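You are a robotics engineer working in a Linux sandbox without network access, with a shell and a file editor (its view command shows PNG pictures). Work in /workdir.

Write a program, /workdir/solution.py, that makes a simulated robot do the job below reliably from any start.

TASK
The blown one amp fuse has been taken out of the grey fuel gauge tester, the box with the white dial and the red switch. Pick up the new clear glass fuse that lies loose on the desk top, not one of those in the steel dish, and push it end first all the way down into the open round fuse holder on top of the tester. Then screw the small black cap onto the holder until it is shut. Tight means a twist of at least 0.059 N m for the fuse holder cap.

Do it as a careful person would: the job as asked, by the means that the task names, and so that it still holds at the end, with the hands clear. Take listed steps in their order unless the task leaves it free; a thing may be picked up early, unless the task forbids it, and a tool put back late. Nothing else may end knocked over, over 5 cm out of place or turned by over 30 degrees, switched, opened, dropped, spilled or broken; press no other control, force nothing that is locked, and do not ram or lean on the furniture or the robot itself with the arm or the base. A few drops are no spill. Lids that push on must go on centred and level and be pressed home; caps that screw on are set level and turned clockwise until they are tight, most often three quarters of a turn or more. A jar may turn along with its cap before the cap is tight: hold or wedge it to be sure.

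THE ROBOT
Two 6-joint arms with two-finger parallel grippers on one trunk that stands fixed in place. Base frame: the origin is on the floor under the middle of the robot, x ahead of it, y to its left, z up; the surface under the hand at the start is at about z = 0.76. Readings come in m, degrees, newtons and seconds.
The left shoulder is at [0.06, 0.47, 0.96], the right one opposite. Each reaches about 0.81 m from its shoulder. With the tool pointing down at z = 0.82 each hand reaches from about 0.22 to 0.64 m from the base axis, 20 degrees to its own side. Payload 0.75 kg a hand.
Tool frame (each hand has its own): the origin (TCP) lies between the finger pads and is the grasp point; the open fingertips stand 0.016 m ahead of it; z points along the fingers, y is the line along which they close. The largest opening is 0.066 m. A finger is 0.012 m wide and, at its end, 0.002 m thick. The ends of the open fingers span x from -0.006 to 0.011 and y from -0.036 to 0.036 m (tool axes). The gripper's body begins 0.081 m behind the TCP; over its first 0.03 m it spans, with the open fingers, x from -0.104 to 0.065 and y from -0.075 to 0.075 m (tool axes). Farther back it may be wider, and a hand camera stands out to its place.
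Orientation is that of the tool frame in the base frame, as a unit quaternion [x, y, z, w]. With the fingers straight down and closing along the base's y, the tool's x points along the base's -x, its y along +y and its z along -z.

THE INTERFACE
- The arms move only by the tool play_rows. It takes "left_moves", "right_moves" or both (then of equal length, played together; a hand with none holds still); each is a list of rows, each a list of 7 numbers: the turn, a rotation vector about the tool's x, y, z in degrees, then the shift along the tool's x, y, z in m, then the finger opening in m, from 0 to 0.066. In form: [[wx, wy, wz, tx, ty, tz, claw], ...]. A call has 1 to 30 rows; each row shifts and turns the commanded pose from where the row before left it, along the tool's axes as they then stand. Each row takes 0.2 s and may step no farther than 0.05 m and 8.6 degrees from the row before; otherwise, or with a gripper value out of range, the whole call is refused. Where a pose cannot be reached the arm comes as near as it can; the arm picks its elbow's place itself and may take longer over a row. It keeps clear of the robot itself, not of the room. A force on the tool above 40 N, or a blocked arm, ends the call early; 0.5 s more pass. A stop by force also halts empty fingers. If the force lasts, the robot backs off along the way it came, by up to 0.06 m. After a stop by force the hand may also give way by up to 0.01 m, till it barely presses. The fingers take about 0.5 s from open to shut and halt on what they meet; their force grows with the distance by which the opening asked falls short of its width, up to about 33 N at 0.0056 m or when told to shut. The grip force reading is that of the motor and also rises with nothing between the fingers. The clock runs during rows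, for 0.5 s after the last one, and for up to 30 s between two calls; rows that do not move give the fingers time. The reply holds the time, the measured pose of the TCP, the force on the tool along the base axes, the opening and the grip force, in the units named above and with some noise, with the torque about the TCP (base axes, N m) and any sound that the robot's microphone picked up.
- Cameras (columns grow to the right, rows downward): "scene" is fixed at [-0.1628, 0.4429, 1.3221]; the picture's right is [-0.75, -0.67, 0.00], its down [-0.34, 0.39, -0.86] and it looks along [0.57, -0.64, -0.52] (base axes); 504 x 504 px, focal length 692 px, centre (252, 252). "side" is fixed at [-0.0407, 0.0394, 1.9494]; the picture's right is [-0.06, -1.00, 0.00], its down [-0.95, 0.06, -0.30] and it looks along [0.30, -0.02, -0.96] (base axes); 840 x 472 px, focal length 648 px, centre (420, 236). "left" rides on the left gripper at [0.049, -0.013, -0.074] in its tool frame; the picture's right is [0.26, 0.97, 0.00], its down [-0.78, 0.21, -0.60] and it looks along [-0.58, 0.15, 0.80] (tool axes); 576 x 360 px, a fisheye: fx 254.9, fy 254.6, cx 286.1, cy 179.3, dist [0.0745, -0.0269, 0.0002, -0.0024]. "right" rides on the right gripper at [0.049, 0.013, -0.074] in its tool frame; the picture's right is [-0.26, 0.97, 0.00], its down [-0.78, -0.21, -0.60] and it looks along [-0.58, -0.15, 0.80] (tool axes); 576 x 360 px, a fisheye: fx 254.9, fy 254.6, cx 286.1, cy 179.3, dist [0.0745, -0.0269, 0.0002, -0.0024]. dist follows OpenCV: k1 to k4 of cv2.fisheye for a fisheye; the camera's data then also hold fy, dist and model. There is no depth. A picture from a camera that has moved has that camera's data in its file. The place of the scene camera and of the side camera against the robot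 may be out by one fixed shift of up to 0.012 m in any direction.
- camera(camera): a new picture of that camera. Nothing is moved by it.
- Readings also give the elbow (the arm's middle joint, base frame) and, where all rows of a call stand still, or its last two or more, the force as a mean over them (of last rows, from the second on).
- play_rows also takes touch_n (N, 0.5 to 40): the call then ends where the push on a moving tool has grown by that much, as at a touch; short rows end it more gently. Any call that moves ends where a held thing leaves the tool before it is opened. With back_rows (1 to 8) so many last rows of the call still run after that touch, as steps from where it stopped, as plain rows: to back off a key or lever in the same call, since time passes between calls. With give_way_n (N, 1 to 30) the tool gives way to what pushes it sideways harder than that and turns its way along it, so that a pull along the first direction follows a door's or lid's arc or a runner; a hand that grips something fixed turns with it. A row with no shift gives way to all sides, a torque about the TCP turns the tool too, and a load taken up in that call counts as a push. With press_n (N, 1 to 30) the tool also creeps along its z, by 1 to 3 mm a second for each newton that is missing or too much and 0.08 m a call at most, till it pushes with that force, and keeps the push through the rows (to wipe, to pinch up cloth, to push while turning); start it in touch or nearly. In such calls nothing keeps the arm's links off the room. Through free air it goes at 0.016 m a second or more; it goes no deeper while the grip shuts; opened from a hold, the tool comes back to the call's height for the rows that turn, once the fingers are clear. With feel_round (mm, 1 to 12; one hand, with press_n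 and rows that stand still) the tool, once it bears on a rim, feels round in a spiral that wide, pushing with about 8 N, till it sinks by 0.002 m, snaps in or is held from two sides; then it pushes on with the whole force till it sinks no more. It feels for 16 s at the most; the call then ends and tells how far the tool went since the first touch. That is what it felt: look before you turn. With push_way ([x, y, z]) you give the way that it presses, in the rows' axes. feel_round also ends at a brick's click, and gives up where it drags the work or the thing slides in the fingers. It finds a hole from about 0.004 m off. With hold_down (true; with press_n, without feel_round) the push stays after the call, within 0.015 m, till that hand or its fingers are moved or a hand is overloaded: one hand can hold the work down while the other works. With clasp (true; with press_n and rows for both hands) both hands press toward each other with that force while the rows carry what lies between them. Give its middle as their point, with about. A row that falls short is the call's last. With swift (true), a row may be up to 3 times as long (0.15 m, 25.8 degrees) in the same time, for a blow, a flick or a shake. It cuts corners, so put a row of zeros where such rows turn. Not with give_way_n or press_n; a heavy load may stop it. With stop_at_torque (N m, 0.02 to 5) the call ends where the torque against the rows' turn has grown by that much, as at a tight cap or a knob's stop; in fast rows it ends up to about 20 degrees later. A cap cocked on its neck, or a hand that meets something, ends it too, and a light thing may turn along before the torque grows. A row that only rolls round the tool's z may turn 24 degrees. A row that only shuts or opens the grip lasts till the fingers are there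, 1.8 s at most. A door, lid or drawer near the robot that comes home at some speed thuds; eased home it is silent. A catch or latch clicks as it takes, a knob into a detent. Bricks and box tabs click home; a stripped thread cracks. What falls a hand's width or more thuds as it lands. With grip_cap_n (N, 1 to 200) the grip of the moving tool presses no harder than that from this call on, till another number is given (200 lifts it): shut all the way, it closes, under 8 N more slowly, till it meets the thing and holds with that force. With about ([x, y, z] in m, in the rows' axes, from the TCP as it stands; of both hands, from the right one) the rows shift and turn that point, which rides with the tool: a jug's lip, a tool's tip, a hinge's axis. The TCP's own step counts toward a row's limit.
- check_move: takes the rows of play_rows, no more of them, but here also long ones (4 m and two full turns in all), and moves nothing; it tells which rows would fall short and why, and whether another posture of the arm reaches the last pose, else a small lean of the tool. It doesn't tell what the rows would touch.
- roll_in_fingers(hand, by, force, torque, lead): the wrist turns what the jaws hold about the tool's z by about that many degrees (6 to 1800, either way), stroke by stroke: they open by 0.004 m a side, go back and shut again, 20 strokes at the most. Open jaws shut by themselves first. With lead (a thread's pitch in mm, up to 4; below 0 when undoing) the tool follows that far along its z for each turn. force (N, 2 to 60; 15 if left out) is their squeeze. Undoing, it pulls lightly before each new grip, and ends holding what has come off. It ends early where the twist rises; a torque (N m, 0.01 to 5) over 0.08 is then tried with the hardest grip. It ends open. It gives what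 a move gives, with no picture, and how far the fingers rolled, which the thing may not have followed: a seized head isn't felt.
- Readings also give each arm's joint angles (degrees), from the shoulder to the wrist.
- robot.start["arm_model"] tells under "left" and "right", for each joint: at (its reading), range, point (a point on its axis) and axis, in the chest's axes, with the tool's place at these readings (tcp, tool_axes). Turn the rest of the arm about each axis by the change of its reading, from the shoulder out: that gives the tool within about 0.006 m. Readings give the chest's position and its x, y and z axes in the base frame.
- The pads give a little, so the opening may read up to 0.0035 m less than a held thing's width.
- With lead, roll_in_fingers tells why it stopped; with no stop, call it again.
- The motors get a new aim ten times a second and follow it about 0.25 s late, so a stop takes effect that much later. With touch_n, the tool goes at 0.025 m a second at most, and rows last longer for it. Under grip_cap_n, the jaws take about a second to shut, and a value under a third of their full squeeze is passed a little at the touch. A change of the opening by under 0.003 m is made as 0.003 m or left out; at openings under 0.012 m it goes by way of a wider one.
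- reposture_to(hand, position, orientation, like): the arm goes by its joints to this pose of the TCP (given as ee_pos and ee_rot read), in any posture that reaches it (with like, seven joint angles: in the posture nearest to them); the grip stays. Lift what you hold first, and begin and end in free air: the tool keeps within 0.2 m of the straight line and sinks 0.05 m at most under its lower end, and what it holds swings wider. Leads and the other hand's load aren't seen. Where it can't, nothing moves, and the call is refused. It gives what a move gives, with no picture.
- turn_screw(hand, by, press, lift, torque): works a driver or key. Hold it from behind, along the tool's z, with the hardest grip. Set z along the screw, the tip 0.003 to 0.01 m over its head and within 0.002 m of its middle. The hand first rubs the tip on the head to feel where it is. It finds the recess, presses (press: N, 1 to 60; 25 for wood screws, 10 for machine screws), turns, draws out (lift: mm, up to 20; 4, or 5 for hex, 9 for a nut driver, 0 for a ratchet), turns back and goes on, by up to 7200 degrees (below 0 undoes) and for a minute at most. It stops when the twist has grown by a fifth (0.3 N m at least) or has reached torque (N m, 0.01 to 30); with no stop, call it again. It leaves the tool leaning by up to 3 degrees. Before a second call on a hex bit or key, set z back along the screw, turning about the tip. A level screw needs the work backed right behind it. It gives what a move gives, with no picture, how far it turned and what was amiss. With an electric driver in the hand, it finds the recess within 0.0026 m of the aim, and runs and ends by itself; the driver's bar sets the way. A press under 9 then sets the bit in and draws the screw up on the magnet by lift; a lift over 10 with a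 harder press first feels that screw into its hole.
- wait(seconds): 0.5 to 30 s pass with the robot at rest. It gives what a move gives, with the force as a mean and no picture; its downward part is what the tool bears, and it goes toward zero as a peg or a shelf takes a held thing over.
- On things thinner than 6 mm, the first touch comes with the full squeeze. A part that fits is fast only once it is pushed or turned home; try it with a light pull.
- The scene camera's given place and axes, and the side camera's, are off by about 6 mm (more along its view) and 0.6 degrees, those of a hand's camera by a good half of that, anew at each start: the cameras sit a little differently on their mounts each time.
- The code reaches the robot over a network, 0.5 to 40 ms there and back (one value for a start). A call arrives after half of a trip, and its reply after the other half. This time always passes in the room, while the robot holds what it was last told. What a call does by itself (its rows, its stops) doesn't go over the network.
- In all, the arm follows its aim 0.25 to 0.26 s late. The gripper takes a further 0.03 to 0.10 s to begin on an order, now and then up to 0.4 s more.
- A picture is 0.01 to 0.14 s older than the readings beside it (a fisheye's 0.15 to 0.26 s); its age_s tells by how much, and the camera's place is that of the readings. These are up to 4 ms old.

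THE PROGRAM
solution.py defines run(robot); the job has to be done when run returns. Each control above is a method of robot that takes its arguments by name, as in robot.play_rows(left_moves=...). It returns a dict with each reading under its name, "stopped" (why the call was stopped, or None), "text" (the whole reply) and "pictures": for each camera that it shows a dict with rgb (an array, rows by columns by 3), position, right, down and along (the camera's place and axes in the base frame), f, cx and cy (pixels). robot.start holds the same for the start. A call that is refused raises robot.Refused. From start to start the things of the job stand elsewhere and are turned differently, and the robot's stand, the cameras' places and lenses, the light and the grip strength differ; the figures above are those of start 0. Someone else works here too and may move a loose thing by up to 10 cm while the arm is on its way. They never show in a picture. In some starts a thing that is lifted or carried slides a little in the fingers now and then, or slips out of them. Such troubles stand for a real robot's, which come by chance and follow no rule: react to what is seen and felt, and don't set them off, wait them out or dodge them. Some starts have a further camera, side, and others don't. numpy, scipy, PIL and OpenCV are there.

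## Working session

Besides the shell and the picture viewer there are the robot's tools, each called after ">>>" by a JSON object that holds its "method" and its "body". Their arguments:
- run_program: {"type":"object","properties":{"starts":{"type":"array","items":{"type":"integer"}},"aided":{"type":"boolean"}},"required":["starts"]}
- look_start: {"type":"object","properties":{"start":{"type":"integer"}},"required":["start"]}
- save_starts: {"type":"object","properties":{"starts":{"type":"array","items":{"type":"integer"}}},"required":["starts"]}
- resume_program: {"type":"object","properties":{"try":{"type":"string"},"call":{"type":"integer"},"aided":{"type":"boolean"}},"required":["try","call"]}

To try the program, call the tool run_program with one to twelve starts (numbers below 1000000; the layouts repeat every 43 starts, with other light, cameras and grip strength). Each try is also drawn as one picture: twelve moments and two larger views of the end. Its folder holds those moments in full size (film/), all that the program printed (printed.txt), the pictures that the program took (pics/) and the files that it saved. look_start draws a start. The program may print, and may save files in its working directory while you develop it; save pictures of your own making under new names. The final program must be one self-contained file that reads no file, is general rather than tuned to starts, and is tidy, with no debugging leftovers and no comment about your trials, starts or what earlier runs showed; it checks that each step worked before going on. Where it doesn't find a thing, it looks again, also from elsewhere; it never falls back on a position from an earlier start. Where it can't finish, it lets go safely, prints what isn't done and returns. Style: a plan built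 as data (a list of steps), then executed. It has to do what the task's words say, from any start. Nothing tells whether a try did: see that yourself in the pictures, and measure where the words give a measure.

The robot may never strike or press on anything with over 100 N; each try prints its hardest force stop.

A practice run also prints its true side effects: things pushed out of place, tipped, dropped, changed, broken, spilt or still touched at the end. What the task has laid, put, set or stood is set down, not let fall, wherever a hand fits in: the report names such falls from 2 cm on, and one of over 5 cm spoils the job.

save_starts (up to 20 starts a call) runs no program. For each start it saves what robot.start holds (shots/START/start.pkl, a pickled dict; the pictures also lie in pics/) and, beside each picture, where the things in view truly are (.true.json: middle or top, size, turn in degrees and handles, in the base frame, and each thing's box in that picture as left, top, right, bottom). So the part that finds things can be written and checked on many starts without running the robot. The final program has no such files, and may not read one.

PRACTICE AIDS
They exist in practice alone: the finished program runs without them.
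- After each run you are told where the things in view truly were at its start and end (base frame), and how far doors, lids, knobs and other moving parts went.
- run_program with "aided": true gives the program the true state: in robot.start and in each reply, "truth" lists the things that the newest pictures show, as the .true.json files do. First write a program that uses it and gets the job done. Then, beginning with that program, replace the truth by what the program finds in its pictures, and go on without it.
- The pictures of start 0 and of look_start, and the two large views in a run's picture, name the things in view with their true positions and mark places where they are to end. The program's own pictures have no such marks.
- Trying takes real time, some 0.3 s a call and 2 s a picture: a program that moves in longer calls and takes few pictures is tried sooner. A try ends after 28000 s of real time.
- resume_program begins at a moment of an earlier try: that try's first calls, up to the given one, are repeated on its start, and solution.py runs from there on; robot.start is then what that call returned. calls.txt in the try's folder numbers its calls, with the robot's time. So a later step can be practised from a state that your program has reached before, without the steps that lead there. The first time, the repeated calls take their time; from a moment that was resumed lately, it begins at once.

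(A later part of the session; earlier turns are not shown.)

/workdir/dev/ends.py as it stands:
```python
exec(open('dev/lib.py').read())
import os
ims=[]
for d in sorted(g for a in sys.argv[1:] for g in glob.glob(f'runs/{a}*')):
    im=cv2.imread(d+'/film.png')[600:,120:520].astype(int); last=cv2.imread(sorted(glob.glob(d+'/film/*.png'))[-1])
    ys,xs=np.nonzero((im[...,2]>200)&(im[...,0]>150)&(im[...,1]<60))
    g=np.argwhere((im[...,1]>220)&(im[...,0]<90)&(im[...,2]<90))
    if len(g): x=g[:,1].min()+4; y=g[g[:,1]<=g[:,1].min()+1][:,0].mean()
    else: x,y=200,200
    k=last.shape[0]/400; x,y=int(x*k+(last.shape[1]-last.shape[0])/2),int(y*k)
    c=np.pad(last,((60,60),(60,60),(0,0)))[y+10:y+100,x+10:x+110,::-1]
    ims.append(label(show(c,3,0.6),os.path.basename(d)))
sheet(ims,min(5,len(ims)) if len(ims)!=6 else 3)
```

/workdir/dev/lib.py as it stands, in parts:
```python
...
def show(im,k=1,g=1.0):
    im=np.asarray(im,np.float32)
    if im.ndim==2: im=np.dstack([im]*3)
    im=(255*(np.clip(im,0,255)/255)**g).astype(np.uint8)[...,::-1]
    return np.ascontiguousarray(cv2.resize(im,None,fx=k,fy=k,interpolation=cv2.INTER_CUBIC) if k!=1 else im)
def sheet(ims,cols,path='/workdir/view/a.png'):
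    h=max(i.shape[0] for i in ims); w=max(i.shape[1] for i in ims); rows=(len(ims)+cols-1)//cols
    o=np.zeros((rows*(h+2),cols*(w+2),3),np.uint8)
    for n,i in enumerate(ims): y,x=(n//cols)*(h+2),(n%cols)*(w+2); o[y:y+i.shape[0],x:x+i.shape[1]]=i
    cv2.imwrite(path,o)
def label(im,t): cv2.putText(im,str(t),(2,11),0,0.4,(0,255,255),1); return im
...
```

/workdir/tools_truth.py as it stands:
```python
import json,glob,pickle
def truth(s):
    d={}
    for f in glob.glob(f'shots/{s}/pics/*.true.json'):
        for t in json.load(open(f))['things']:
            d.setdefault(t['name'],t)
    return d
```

>>> {"method": "run_program", "body": {"starts": [36,37,38,39,40,41,42]}}

```text
start 36: the program ran to its end; ended at 408 s after 377 calls; force stops 0; side effects: none; picture: runs/049_start36/film.png
truly, at the start (base frame, m): one amp fuse middle [0.42, -0.11, 0.763], turned -90.0 degrees; tester fuse holder top [0.429, 0.062, 0.794], turned -15.0 degrees; fuel gauge tester middle [0.387, 0.103, 0.795], turned -15.0 degrees; tester battery middle [0.355, 0.156, 0.796], turned -15.0 degrees; fuel gauge needle middle [0.338, 0.105, 0.812], turned to -0.0 degrees (shut 0.0, open 100.0); tester switch middle [0.39, 0.073, 0.814], turned to -10.0 degrees (shut -10.0, open 10.0); fuse holder cap middle [0.49, -0.13, 0.77], turned -90.0 degrees; test probe middle [0.564, 0.212, 0.768], turned 108.0 degrees; test probe middle [0.589, 0.203, 0.768], turned 104.0 degrees; smoked five amp fuse middle [0.66, -0.138, 0.767], turned -90.0 degrees; five amp fuse middle [0.66, -0.114, 0.767], turned -85.0 degrees; fuse dish middle [0.66, -0.115, 0.77], turned -90.0 degrees; fifteen amp fuse middle [0.664, -0.126, 0.767], turned -95.0 degrees; black lead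 plug middle [0.66, 0.252, 0.797], turned -70.0 degrees; red lead plug middle [0.678, 0.22, 0.797], turned -70.0 degrees; smoked one amp fuse middle [0.685, -0.12, 0.767], turned 0.0 degrees
truly, at the end (base frame, m): tester fuse holder top [0.427, 0.06, 0.794], turned -20.0 degrees; fuel gauge tester middle [0.388, 0.105, 0.795], turned -20.0 degrees; tester battery middle [0.36, 0.16, 0.796], turned -20.0 degrees; fuel gauge needle middle [0.339, 0.111, 0.812], turned to 0.0 degrees (shut 0.0, open 100.0); tester switch middle [0.389, 0.074, 0.814], turned to -10.0 degrees (shut -10.0, open 10.0); fuse holder cap middle [0.427, 0.06, 0.821], turned 56.0 degrees
truly, parts that move: fuel gauge needle turns from 0 (shut) to 100 (open) degrees: -0 at the start, -0 to -0 on the way, 0 at the end; tester switch turns from -10 (shut) to 10 (open) degrees: -10 at the start, -10 to -10 on the way, -10 at the end; keyboard tray slides from 0 (shut) to 280 (open) mm: 0 at the start, 0 to 0 on the way, 0 at the end; monitor power key slides from 0 (shut) to 1 (open) mm: -0 at the start, -0 to -0 on the way, -0 at the end; soldering iron power key slides from 0 (shut) to 1 (open) mm: -0 at the start, -0 to -0 on the way, -0 at the end; multimeter dial turns from 0 (shut) to 135 (open) degrees: 0 at the start, 0 to 0 on the way, 0 at the end
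the cap is tight: after 180 degrees the twist has risen by 0.23 N m

start 37: the program ran to its end; ended at 562 s after 536 calls; force stops 0; side effects: none; picture: runs/049_start37/film.png
truly, at the start (base frame, m): one amp fuse middle [0.37, -0.06, 0.763], turned -90.0 degrees; tester fuse holder top [0.446, 0.125, 0.794], turned 12.0 degrees; fuel gauge tester middle [0.389, 0.142, 0.795], turned 12.0 degrees; tester battery middle [0.336, 0.175, 0.796], turned 12.0 degrees; tester switch middle [0.406, 0.117, 0.814], turned to -10.0 degrees (shut -10.0, open 10.0); test probe middle [0.514, 0.262, 0.768], turned 108.0 degrees; fuel gauge needle middle [0.344, 0.121, 0.812], turned to -0.0 degrees (shut 0.0, open 100.0); test probe middle [0.54, 0.253, 0.768], turned 104.0 degrees; black lead plug middle [0.61, 0.302, 0.797], turned -70.0 degrees; red lead plug middle [0.628, 0.27, 0.797], turned -70.0 degrees; fuse holder cap middle [0.44, -0.08, 0.77], turned -90.0 degrees; multimeter dial middle [0.663, 0.305, 0.801], turned to 0.0 degrees (shut 0.0, open 135.0); multimeter middle [0.678, 0.31, 0.78], turned -70.0 degrees; test lead middle [0.667, 0.319, 0.764]; test lead middle [0.687, 0.316, 0.766]; monitor screen middle [0.826, 0.172, 0.981], turned to 0.0 degrees (shut -4.0, open 14.0)
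truly, at the end (base frame, m): one amp fuse middle [0.447, 0.124, 0.81], turned -80.0 degrees; tester fuse holder top [0.446, 0.124, 0.794], turned 11.0 degrees; fuel gauge tester middle [0.39, 0.142, 0.795], turned 11.0 degrees; tester battery middle [0.337, 0.174, 0.796], turned 11.0 degrees; fuel gauge needle middle [0.345, 0.121, 0.812], turned to -0.0 degrees (shut 0.0, open 100.0); tester switch middle [0.407, 0.116, 0.814], turned to -10.0 degrees (shut -10.0, open 10.0); fuse holder cap middle [0.446, 0.124, 0.821], turned 119.0 degrees; test probe middle [0.514, 0.262, 0.768], turned 108.0 degrees; test probe middle [0.54, 0.253, 0.768], turned 104.0 degrees; shop rag middle [0.558, -0.571, 0.771], its own corners [[0.585, -0.567, 0.761], [0.653, -0.624, 0.761], [0.55, -0.617, 0.771], [0.49, -0.55, 0.761]], 52% lying open
truly, parts that move: tester switch turns from -10 (shut) to 10 (open) degrees: -10 at the start, -10 to -10 on the way, -10 at the end; fuel gauge needle turns from 0 (shut) to 100 (open) degrees: -0 at the start, -0 to -0 on the way, -0 at the end; multimeter dial turns from 0 (shut) to 135 (open) degrees: 0 at the start, 0 to 0 on the way, 0 at the end; monitor screen turns from -4 (shut) to 14 (open) degrees: 0 at the start, 0 to 0 on the way, 0 at the end; monitor power key slides from 0 (shut) to 1 (open) mm: -0 at the start, -0 to -0 on the way, -0 at the end; soldering iron power key slides from 0 (shut) to 1 (open) mm: -0 at the start, -0 to -0 on the way, -0 at the end
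the cap is tight: after 170 degrees the twist has risen by 0.17 N m

start 38: the program ran to its end; ended at 324 s after 331 calls; force stops 0; side effects: none; picture: runs/049_start38/film.png
truly, at the start (base frame, m): one amp fuse middle [0.42, -0.11, 0.763], turned -90.0 degrees; tester fuse holder top [0.468, -0.039, 0.794], turned -68.0 degrees; fuel gauge tester middle [0.475, 0.02, 0.795], turned -68.0 degrees; fuel gauge needle middle [0.446, 0.06, 0.812], turned to -0.0 degrees (shut 0.0, open 100.0); tester switch middle [0.453, -0.001, 0.814], turned to -10.0 degrees (shut -10.0, open 10.0); tester battery middle [0.497, 0.078, 0.796], turned -68.0 degrees; test probe middle [0.564, 0.212, 0.768], turned 108.0 degrees; fuse holder cap middle [0.49, -0.13, 0.77], turned -90.0 degrees; test probe middle [0.589, 0.203, 0.768], turned 104.0 degrees; black lead plug middle [0.66, 0.252, 0.797], turned -70.0 degrees; red lead plug middle [0.678, 0.22, 0.797], turned -70.0 degrees; five amp fuse middle [0.66, -0.114, 0.767], turned -85.0 degrees; fuse dish middle [0.66, -0.115, 0.77], turned -90.0 degrees; multimeter dial middle [0.713, 0.255, 0.801], turned to 0.0 degrees (shut 0.0, open 135.0); fifteen amp fuse middle [0.664, -0.126, 0.767], turned -95.0 degrees
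truly, at the end (base frame, m): one amp fuse middle [0.466, -0.041, 0.81], turned 108.0 degrees; tester fuse holder top [0.466, -0.041, 0.794], turned -69.0 degrees; fuel gauge tester middle [0.474, 0.018, 0.795], turned -69.0 degrees
truly, parts that move: fuel gauge needle turns from 0 (shut) to 100 (open) degrees: -0 at the start, -0 to -0 on the way, 0 at the end; tester switch turns from -10 (shut) to 10 (open) degrees: -10 at the start, -10 to -10 on the way, -10 at the end; multimeter dial turns from 0 (shut) to 135 (open) degrees: 0 at the start, 0 to 0 on the way, 0 at the end; monitor power key slides from 0 (shut) to 1 (open) mm: -0 at the start, -0 to -0 on the way, -0 at the end
the cap is tight: after 185 degrees the twist has risen by 0.22 N m

start 39: the program ran to its end; ended at 442 s after 404 calls; force stops 0; side effects: none; picture: runs/049_start39/film.png
truly, at the start (base frame, m): one amp fuse middle [0.42, -0.11, 0.763], turned -90.0 degrees; tester fuse holder top [0.34, 0.033, 0.794], turned 162.0 degrees; fuel gauge tester middle [0.381, -0.01, 0.795], turned 162.0 degrees; tester battery middle [0.411, -0.064, 0.796], turned 162.0 degrees; fuel gauge needle middle [0.43, -0.014, 0.812], turned to -0.0 degrees (shut 0.0, open 100.0); fuse holder cap middle [0.49, -0.13, 0.77], turned -90.0 degrees; tester switch middle [0.379, 0.021, 0.814], turned to -10.0 degrees (shut -10.0, open 10.0); smoked five amp fuse middle [0.66, -0.138, 0.767], turned -90.0 degrees; fuse dish middle [0.66, -0.115, 0.77], turned -90.0 degrees; fifteen amp fuse middle [0.664, -0.126, 0.767], turned -95.0 degrees; smoked one amp fuse middle [0.685, -0.12, 0.767], turned 0.0 degrees; soldering iron middle [0.771, -0.28, 0.8], turned 0.0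 degrees; test probe middle [0.564, 0.212, 0.768], turned 108.0 degrees
truly, at the end (base frame, m): one amp fuse middle [0.34, 0.031, 0.81], turned -24.0 degrees; tester fuse holder top [0.34, 0.031, 0.794], turned 162.0 degrees; fuel gauge tester middle [0.38, -0.012, 0.795], turned 162.0 degrees; fuse holder cap middle [0.34, 0.031, 0.821], turned 118.0 degrees
truly, parts that move: fuel gauge needle turns from 0 (shut) to 100 (open) degrees: -0 at the start, -0 to -0 on the way, -0 at the end; tester switch turns from -10 (shut) to 10 (open) degrees: -10 at the start, -10 to -10 on the way, -10 at the end; keyboard tray slides from 0 (shut) to 280 (open) mm: 0 at the start, 0 to 0 on the way, 0 at the end; monitor power key slides from 0 (shut) to 1 (open) mm: -0 at the start, -0 to -0 on the way, -0 at the end; soldering iron power key slides from 0 (shut) to 1 (open) mm: -0 at the start, -0 to -0 on the way, -0 at the end
the cap is tight: after 195 degrees the twist has risen by 0.22 N m

start 40: the program ran to its end; ended at 451 s after 437 calls; force stops 0; side effects: none; picture: runs/049_start40/film.png
truly, at the start (base frame, m): one amp fuse middle [0.37, -0.01, 0.763], turned -90.0 degrees; tester fuse holder top [0.425, 0.163, 0.794], turned 35.0 degrees; fuel gauge tester middle [0.366, 0.157, 0.795], turned 35.0 degrees; test probe middle [0.514, 0.312, 0.768], turned 108.0 degrees; black lead plug middle [0.61, 0.352, 0.797], turned -70.0 degrees; test probe middle [0.54, 0.303, 0.768], turned 104.0 degrees; red lead plug middle [0.628, 0.32, 0.797], turned -70.0 degrees; fuel gauge needle middle [0.333, 0.12, 0.812], turned to -0.0 degrees (shut 0.0, open 100.0); multimeter dial middle [0.663, 0.355, 0.801], turned to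 0.0 degrees (shut 0.0, open 135.0); tester switch middle [0.392, 0.14, 0.814], turned to -10.0 degrees (shut -10.0, open 10.0); fuse holder cap middle [0.44, -0.03, 0.77], turned -90.0 degrees; multimeter middle [0.678, 0.36, 0.78], turned -70.0 degrees; tester battery middle [0.305, 0.166, 0.796], turned 35.0 degrees; test lead middle [0.667, 0.369, 0.764]; test lead middle [0.687, 0.366, 0.766]; monitor screen middle [0.826, 0.222, 0.981], turned to 0.0 degrees (shut -4.0, open 14.0)
truly, at the end (base frame, m): one amp fuse middle [0.427, 0.162, 0.81], turned -23.0 degrees; tester fuse holder top [0.427, 0.162, 0.794], turned 35.0 degrees; fuel gauge tester middle [0.368, 0.156, 0.795], turned 35.0 degrees; tester battery middle [0.307, 0.166, 0.796], turned 35.0 degrees; fuse holder cap middle [0.427, 0.162, 0.821], turned 124.0 degrees; tester switch middle [0.393, 0.139, 0.814], turned to -10.0 degrees (shut -10.0, open 10.0); fuel gauge needle middle [0.335, 0.12, 0.812], turned to 0.0 degrees (shut 0.0, open 100.0); test probe middle [0.514, 0.312, 0.768], turned 108.0 degrees; test probe middle [0.54, 0.303, 0.768], turned 104.0 degrees; shop rag middle [0.558, -0.521, 0.771], its own corners [[0.585, -0.517, 0.761], [0.653, -0.574, 0.761], [0.55, -0.567, 0.771], [0.49, -0.5, 0.761]], 52% lying open; black lead plug middle [0.61, 0.352, 0.797], turned -70.0 degrees
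truly, parts that move: fuel gauge needle turns from 0 (shut) to 100 (open) degrees: -0 at the start, -0 to -0 on the way, 0 at the end; multimeter dial turns from 0 (shut) to 135 (open) degrees: 0 at the start, 0 to 0 on the way, 0 at the end; tester switch turns from -10 (shut) to 10 (open) degrees: -10 at the start, -10 to -10 on the way, -10 at the end; monitor screen turns from -4 (shut) to 14 (open) degrees: 0 at the start, 0 to 0 on the way, 0 at the end; monitor power key slides from 0 (shut) to 1 (open) mm: -0 at the start, -0 to -0 on the way, -0 at the end; soldering iron power key slides from 0 (shut) to 1 (open) mm: -0 at the start, -0 to -0 on the way, -0 at the end
the cap is tight: after 200 degrees the twist has risen by 0.16 N m

start 41: the program ran to its end; ended at 490 s after 473 calls; force stops 0; side effects: none; picture: runs/049_start41/film.png
truly, at the start (base frame, m): one amp fuse middle [0.42, -0.11, 0.763], turned -90.0 degrees; tester fuse holder top [0.404, 0.041, 0.794], turned -163.0 degrees; fuel gauge tester middle [0.462, 0.029, 0.795], turned -163.0 degrees; tester switch middle [0.443, 0.053, 0.814], turned to -10.0 degrees (shut -10.0, open 10.0); fuel gauge needle middle [0.505, 0.054, 0.812], turned to -0.0 degrees (shut 0.0, open 100.0); tester battery middle [0.518, 0.002, 0.796], turned -163.0 degrees; test probe middle [0.564, 0.212, 0.768], turned 108.0 degrees; test probe middle [0.589, 0.203, 0.768], turned 104.0 degrees; fuse holder cap middle [0.49, -0.13, 0.77], turned -90.0 degrees; black lead plug middle [0.66, 0.252, 0.797], turned -70.0 degrees; red lead plug middle [0.678, 0.22, 0.797], turned -70.0 degrees; multimeter dial middle [0.713, 0.255, 0.801], turned to 0.0 degrees (shut 0.0, open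 135.0)
truly, at the end (base frame, m): one amp fuse middle [0.403, 0.04, 0.81], turned 136.0 degrees; tester fuse holder top [0.403, 0.041, 0.794], turned -163.0 degrees; fuel gauge tester middle [0.461, 0.029, 0.795], turned -163.0 degrees; fuse holder cap middle [0.403, 0.041, 0.821], turned 158.0 degrees
truly, parts that move: tester switch turns from -10 (shut) to 10 (open) degrees: -10 at the start, -10 to -10 on the way, -10 at the end; fuel gauge needle turns from 0 (shut) to 100 (open) degrees: -0 at the start, -0 to -0 on the way, -0 at the end; multimeter dial turns from 0 (shut) to 135 (open) degrees: 0 at the start, 0 to 0 on the way, 0 at the end; monitor power key slides from 0 (shut) to 1 (open) mm: -0 at the start, -0 to -0 on the way, -0 at the end
the cap is tight: after 200 degrees the twist has risen by 0.18 N m

start 42: the program ran to its end; ended at 369 s after 343 calls; force stops 0; side effects: none; picture: runs/049_start42/film.png
truly, at the start (base frame, m): one amp fuse middle [0.42, -0.11, 0.763], turned -90.0 degrees; tester fuse holder top [0.378, 0.082, 0.794], turned -119.0 degrees; fuel gauge tester middle [0.428, 0.114, 0.795], turned -119.0 degrees; fuse holder cap middle [0.49, -0.13, 0.77], turned -90.0 degrees; tester switch middle [0.398, 0.118, 0.814], turned to -10.0 degrees (shut -10.0, open 10.0); fuel gauge needle middle [0.441, 0.161, 0.812], turned to -0.0 degrees (shut 0.0, open 100.0); tester battery middle [0.487, 0.133, 0.796], turned -119.0 degrees; fuse dish middle [0.66, -0.115, 0.77], turned -90.0 degrees; smoked five amp fuse middle [0.66, -0.138, 0.767], turned -90.0 degrees; test probe middle [0.564, 0.212, 0.768], turned 108.0 degrees; smoked one amp fuse middle [0.685, -0.12, 0.767], turned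 0.0 degrees; test probe middle [0.589, 0.203, 0.768], turned 104.0 degrees
truly, at the end (base frame, m): one amp fuse middle [0.38, 0.082, 0.81], turned 144.0 degrees; tester fuse holder top [0.38, 0.082, 0.794], turned -119.0 degrees; fuel gauge tester middle [0.43, 0.115, 0.795], turned -119.0 degrees; fuel gauge needle middle [0.443, 0.162, 0.812], turned to 0.0 degrees (shut 0.0, open 100.0); tester switch middle [0.399, 0.118, 0.814], turned to -10.0 degrees (shut -10.0, open 10.0); fuse holder cap middle [0.38, 0.082, 0.821], turned 126.0 degrees; tester battery middle [0.488, 0.134, 0.796], turned -119.0 degrees
truly, parts that move: tester switch turns from -10 (shut) to 10 (open) degrees: -10 at the start, -10 to -10 on the way, -10 at the end; fuel gauge needle turns from 0 (shut) to 100 (open) degrees: -0 at the start, -0 to -0 on the way, 0 at the end; multimeter dial turns from 0 (shut) to 135 (open) degrees: 0 at the start, 0 to 0 on the way, 0 at the end; monitor power key slides from 0 (shut) to 1 (open) mm: -0 at the start, -0 to -0 on the way, -0 at the end
the cap is tight: after 185 degrees the twist has risen by 0.16 N m
```

```bash
cd /workdir && python3 dev/ends.py 048 049 047_start366 && ls runs/049_start36 runs/049_start38 && ls runs/049_start38/film && cat runs/049_start36/printed.txt && for d in runs/048* runs/049*; do echo $d $(cat $d/printed.txt | tr '\n' '|'); done
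```

```text
runs/049_start36:
calls.txt
film
film.png
pics
printed.txt
solution.py

runs/049_start38:
calls.txt
film
film.png
pics
printed.txt
solution.py
00_0s.png
01_23s.png
02_43s.png
03_65s.png
04_82s.png
05_108s.png
06_127s.png
07_159s.png
08_187s.png
09_232s.png
10_272s.png
11_324s.png
the cap is tight: after 180 degrees the twist has risen by 0.23 N m
runs/048_start30 the cap is tight: after 175 degrees the twist has risen by 0.16 N m|
runs/048_start31 the cap is tight: after 190 degrees the twist has risen by 0.17 N m|
runs/048_start32 the cap is tight: after 195 degrees the twist has risen by 0.25 N m|
runs/048_start33 the cap is tight: after 205 degrees the twist has risen by 0.19 N m|
runs/048_start34 the cap is tight: after 190 degrees the twist has risen by 0.16 N m|
runs/048_start35 the cap is tight: after 175 degrees the twist has risen by 0.16 N m|
runs/049_start36 the cap is tight: after 180 degrees the twist has risen by 0.23 N m|
runs/049_start37 the cap is tight: after 170 degrees the twist has risen by 0.17 N m|
runs/049_start38 the cap is tight: after 185 degrees the twist has risen by 0.22 N m|
runs/049_start39 the cap is tight: after 195 degrees the twist has risen by 0.22 N m|
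runs/049_start40 the cap is tight: after 200 degrees the twist has risen by 0.16 N m|
runs/049_start41 the cap is tight: after 200 degrees the twist has risen by 0.18 N m|
runs/049_start42 the cap is tight: after 185 degrees the twist has risen by 0.16 N m|
```

View /workdir/view/a.png

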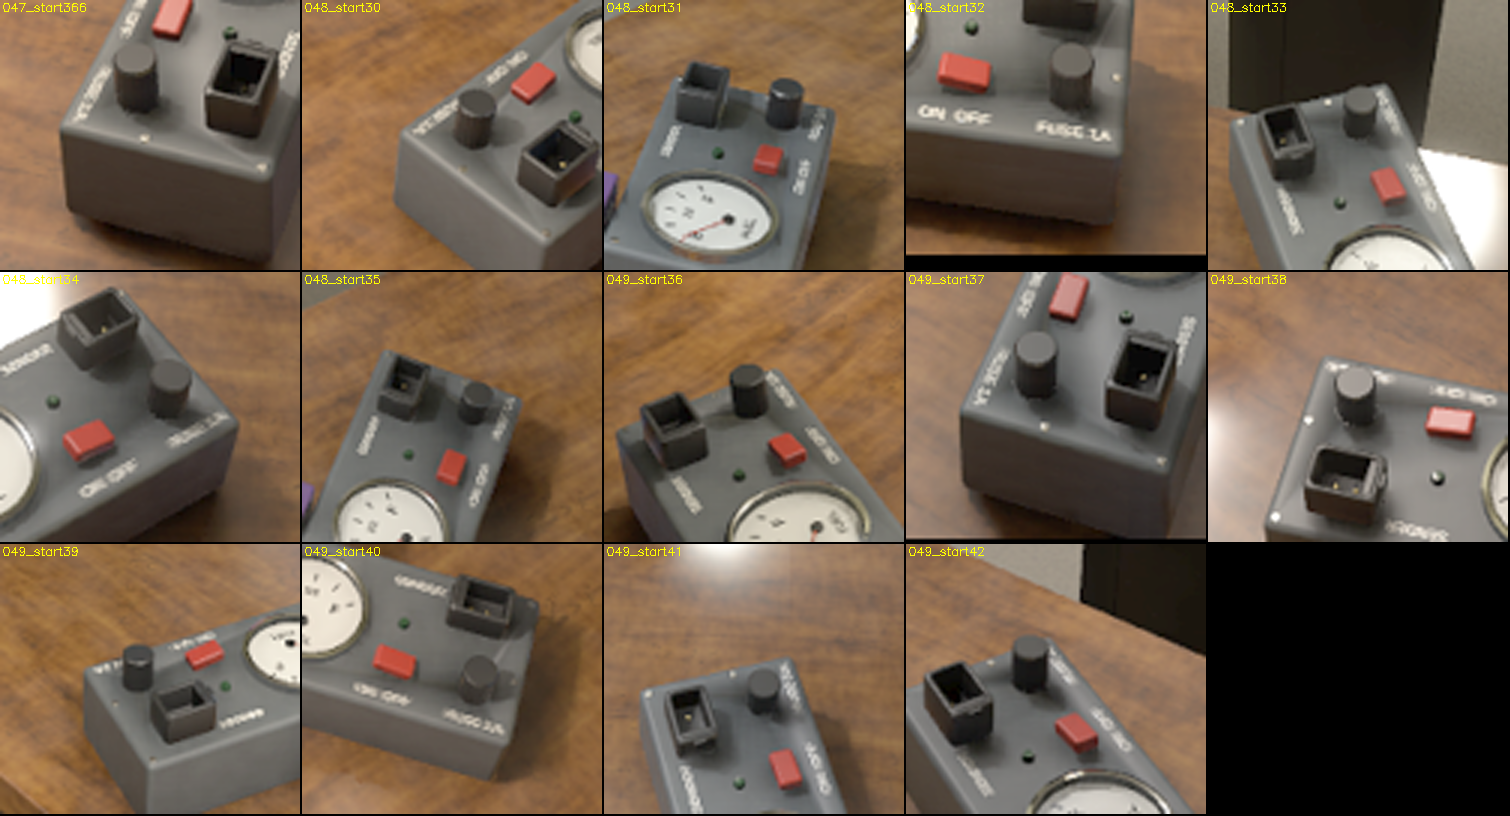

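View /workdir/runs/049_start36/film.png

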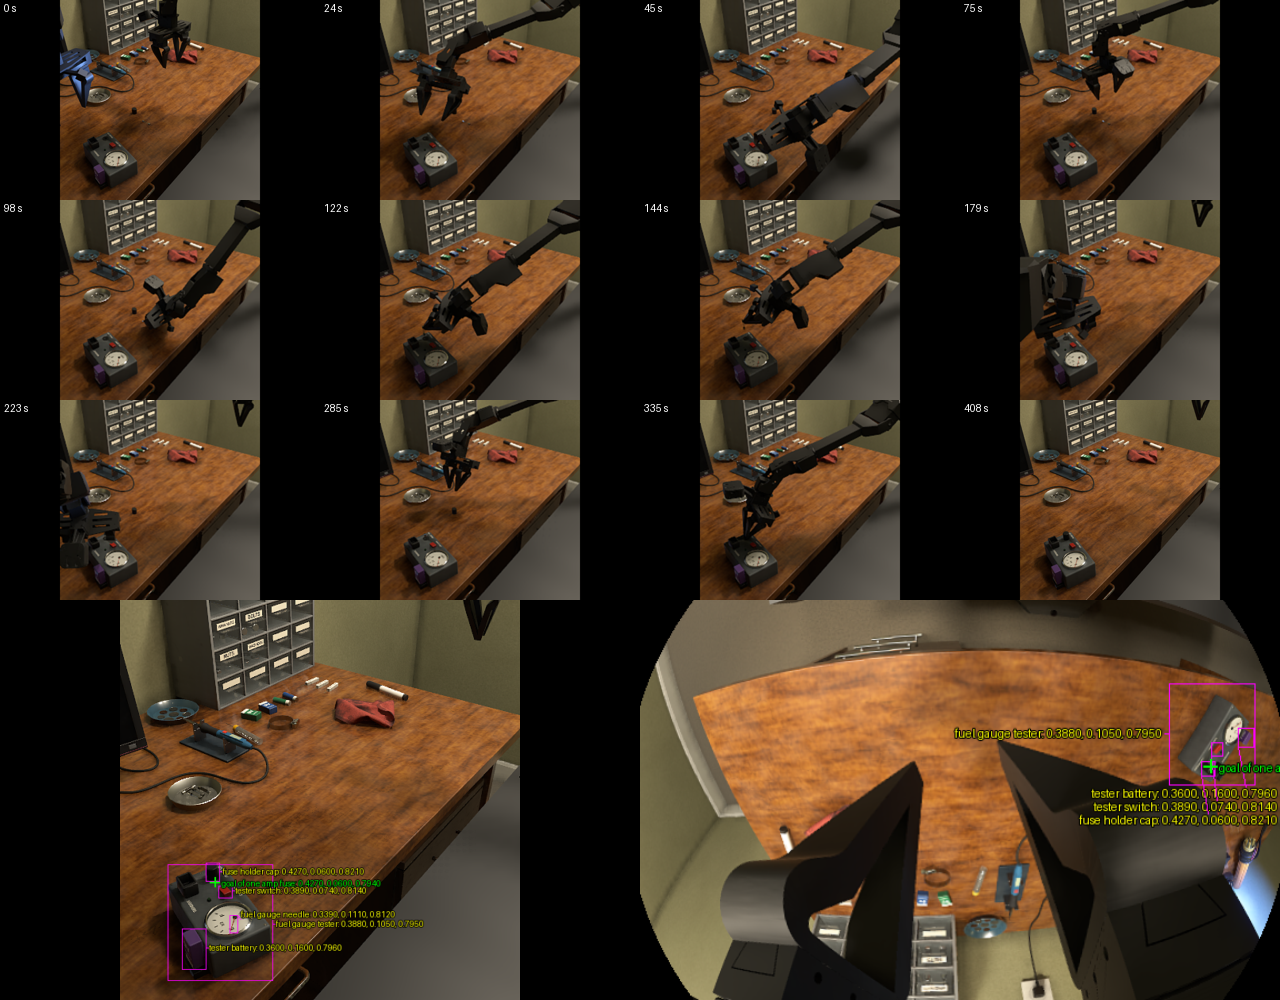

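```bash
cd /workdir && ls runs/049_start36/film; ls runs/049_start36/pics | grep png | tr '\n' ' '; echo; cat dev/lib.py | head -60; grep -n -i -E "press_n|feel_round|touch_n|stop_at" runs/049_start36/calls.txt | cut -c1-200 | head -60
```

```text
00_0s.png
01_24s.png
02_45s.png
03_75s.png
04_98s.png
05_122s.png
06_144s.png
07_179s.png
08_223s.png
09_285s.png
10_335s.png
11_408s.png
000_left.png 000_right.png 000_scene.png 000_side.png 004_scene.png 005_side.png 009_right.png 012_right.png 016_right.png 019_right.png 023_right.png 026_right.png 030_right.png 034_right.png 037_right.png 041_right.png 044_right.png 048_right.png 051_right.png 056_right.png 060_right.png 065_right.png 094_right.png 104_right.png 134_right.png 178_left.png 181_left.png 184_left.png 188_left.png 191_left.png 194_left.png 198_left.png 201_left.png 205_left.png 208_left.png 211_left.png 215_left.png 218_left.png 222_left.png 261_left.png 266_right.png 269_right.png 272_right.png 278_right.png 303_right.png 311_right.png 351_left.png 355_left.png 
import pickle,time,glob,sys,json
exec(''.join(open(f).read() for f in sorted(glob.glob('/workdir/parts/[1-8]*.py'))))
np.set_printoptions(precision=2,suppress=True,linewidth=170)
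sys.path.insert(0,'/workdir')
from tools_truth import truth
def start(s): return pickle.load(open(f'/workdir/shots/{s}/start.pkl','rb'))
def show(im,k=1,g=1.0):
    im=np.asarray(im,np.float32)
    if im.ndim==2: im=np.dstack([im]*3)
    im=(255*(np.clip(im,0,255)/255)**g).astype(np.uint8)[...,::-1]
    return np.ascontiguousarray(cv2.resize(im,None,fx=k,fy=k,interpolation=cv2.INTER_CUBIC) if k!=1 else im)
def sheet(ims,cols,path='/workdir/view/a.png'):
    h=max(i.shape[0] for i in ims); w=max(i.shape[1] for i in ims); rows=(len(ims)+cols-1)//cols
    o=np.zeros((rows*(h+2),cols*(w+2),3),np.uint8)
    for n,i in enumerate(ims): y,x=(n//cols)*(h+2),(n%cols)*(w+2); o[y:y+i.shape[0],x:x+i.shape[1]]=i
    cv2.imwrite(path,o)
def label(im,t): cv2.putText(im,str(t),(2,11),0,0.4,(0,255,255),1); return im
class FakeRobot:
    def __init__(s,start): s.start=start
def load(run):
    D=pickle.load(open(glob.glob(f'/workdir/runs/{run}*/log.pkl')[0],'rb')); fr=FakeRobot(D['start']); A={h:Arm(fr,h) for h in HANDS}; V=[]
    for e in D['log']:
        if e['call']=='camera':
            c=e['kw']['camera']; v=View(e['rep']['pictures'][c]); v.n=e['n']; v.cam=c; v.who=e['who']; v.truth={t['name']:t for t in e['rep'].get('truth',[])}
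            if c in HANDS:
                a=A[c]; a.joints,a.aim,a.faults,a.mount,a.opening=e['arms'][c]
                v.position,v.axes=a.camera(a.joints,a.faults); v.tool=a.pose(); v.opening=a.opening; v.joints=a.joints; v.faults=a.faults
                for finger in fingers(FINGER,a.opening): v.hide(finger@v.tool[1].T+v.tool[0],2)
            V.append(v)
    return D,V,A
def crop(v,pt,w=50,h=45,k=4,g=0.6,draw=()):
    c=np.round(v.pixels(pt)).astype(int); im=show(np.pad(v.rgb,((200,200),(200,200),(0,0)))[np.clip(c[1],0,v.rgb.shape[0])-h+200:,np.clip(c[0],0,v.rgb.shape[1])-w+200:][:2*h,:2*w],k,g)
    for P,col in draw: cv2.polylines(im,[((v.outline(P)-c+[w,h]+.5)*k*16).astype(np.int32)],True,col,1,cv2.LINE_AA,4)
    return label(im,v.n)
```

```bash
cd /workdir && cat > /tmp/z36.py <<'E'
exec(open('dev/lib.py').read())
d='runs/049_start36/'
ims=[]
for f in ['00_0s','09_285s','11_408s']:
    im=cv2.imread(d+'film/'+f+'.png')[...,::-1]
    k=im.shape[0]/400; x,y=int(95*k),int(275*k)
    ims.append(label(show(im[y-30:y+30,x-35:x+35],7,0.6),f))
for f in ['222_left','261_left','311_right']:
    im=cv2.imread(d+'pics/'+f+'.png')[...,::-1]
    ims.append(label(show(im[:360,70:490],1.17,0.6),f))
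sheet(ims,3)
E
python3 /tmp/z36.py
```

```text
(no output)
```

View /workdir/view/a.png

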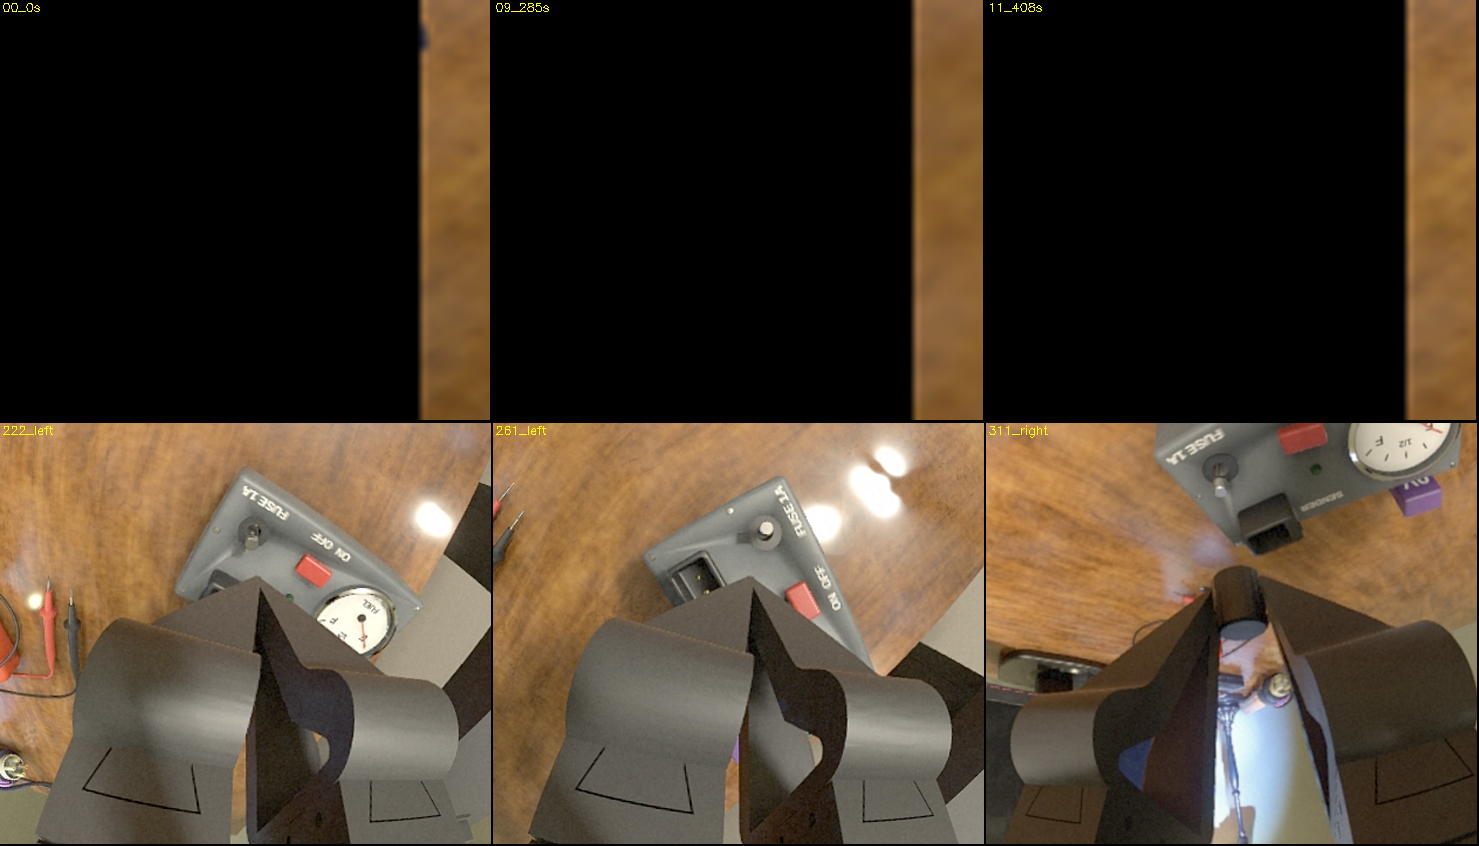

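```bash
cd /workdir && cmp solution.py runs/049_start42/solution.py && cmp solution.py runs/048_start30/solution.py && echo "same as tested"; python3 -m py_compile solution.py && echo compiles; grep -n -E "^(import|from) " solution.py; echo ---; grep -n -i -E "\bopen\(|pickle|truth|imwrite|\.save\(|np\.load|debug|trial|start [0-9]|TODO" solution.py; echo ---; grep -n "print(" solution.py; tail -75 solution.py
```

```text
same as tested
compiles
7:from collections import namedtuple
8:from itertools import product
10:import cv2
11:import numpy as np
12:from scipy.spatial.transform import Rotation
---
---
1482:                print(f"the cap is tight: after {turned / DEG:.0f} degrees the twist has risen by {rise:.2f} N m")
1523:            print(f"trouble, trying to {name}: {trouble}")
1538:        print("not done:", "; ".join(name for name, *_ in PLAN[index:]))
        bench, choice = self.bench, self.planner.upright()
        arm, rise = choice.arm, 0.0
        bench.use(arm)
        while len(self.twists) * TWIST_STEP < 3 * np.pi:
            yaws = self.stroke(choice)
            arm.claw = choice.width + 2 * GAP
            self.come_down(choice._replace(yaw=yaws[0]), PADS, CAP_MIDDLE * UP, CAP_MIDDLE)
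            arm.grip(0.0)
            self.hold = Hold(arm, bench.cap, PADS, None, choice.width, entered=True)
            if arm.holds(2 * FUSE_RADIUS):
                raise Undone("there is no cap on the fuse")
            if not self.hold.firm():
                raise Setback("the fingers missed the cap")
            arm.shift(-5 * MM * UP)
            before, rise = rise, self.twist(arm, len(yaws))
            turned = len(self.twists) * TWIST_STEP
            self.let_go()
            if rise > TIGHT and (before > TIGHT or turned > 120 * DEG):
                print(f"the cap is tight: after {turned / DEG:.0f} degrees the twist has risen by {rise:.2f} N m")
                return
        raise Setback("the cap does not get tight")

    def retire(self):
        for arm in self.bench.arms:
            arm.park()

    def recover(self, keep):
        """Gets the working hand clear, and empty unless it is to keep a good grip. What is on the holder stays."""
        hold = self.hold
        if hold:
            hold.thing.tumbled = True
        if hold and not hold.entered:
            if hold.firm():
                hold.arm.withdraw()
                return None if keep else self.put_down(*self.origin)
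            hold.thing.middle = at_height(hold.arm.where(hold.middle), self.origin[0][2])
        if self.bench.working:
            self.let_go()


# what is to be done, by which method, and the step to go back to where it finds the earlier work undone
PLAN = [
    ("find the tester, the fuse and the cap", Job.survey, 0),
    ("put the fuse into the holder", Job.insert_fuse, 1),
    ("push the fuse all the way down", Job.push_fuse, 1),
    ("see how the fuse stands", Job.sight_fuse, 1),
    ("put the cap over the fuse", Job.seat_cap, 3),
    ("set the cap on the holder", Job.lower_cap, 3),
    ("screw the cap tight", Job.tighten_cap, 3),
    ("draw the hands back", Job.retire, 3),
]
MOST_SETBACKS = 8


def run(robot):
    def trouble_with(name, step, *arguments):
        try:
            step(job, *arguments)
        except (Setback, robot.Refused) as trouble:
            print(f"trouble, trying to {name}: {trouble}")
            return trouble
        return None

    job, index, setbacks = Job(robot), 0, 0
    while index < len(PLAN) and setbacks < MOST_SETBACKS:
        name, step, back = PLAN[index]
        trouble = trouble_with(name, step)
        if trouble is None:
            index += 1
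        else:
            index, setbacks = back if isinstance(trouble, Undone) else index, setbacks + 1
            trouble_with("get clear", Job.recover, isinstance(trouble, Moved) and setbacks < MOST_SETBACKS)
    if index < len(PLAN):
        trouble_with("draw the hands back", Job.retire)
        print("not done:", "; ".join(name for name, *_ in PLAN[index:]))
```

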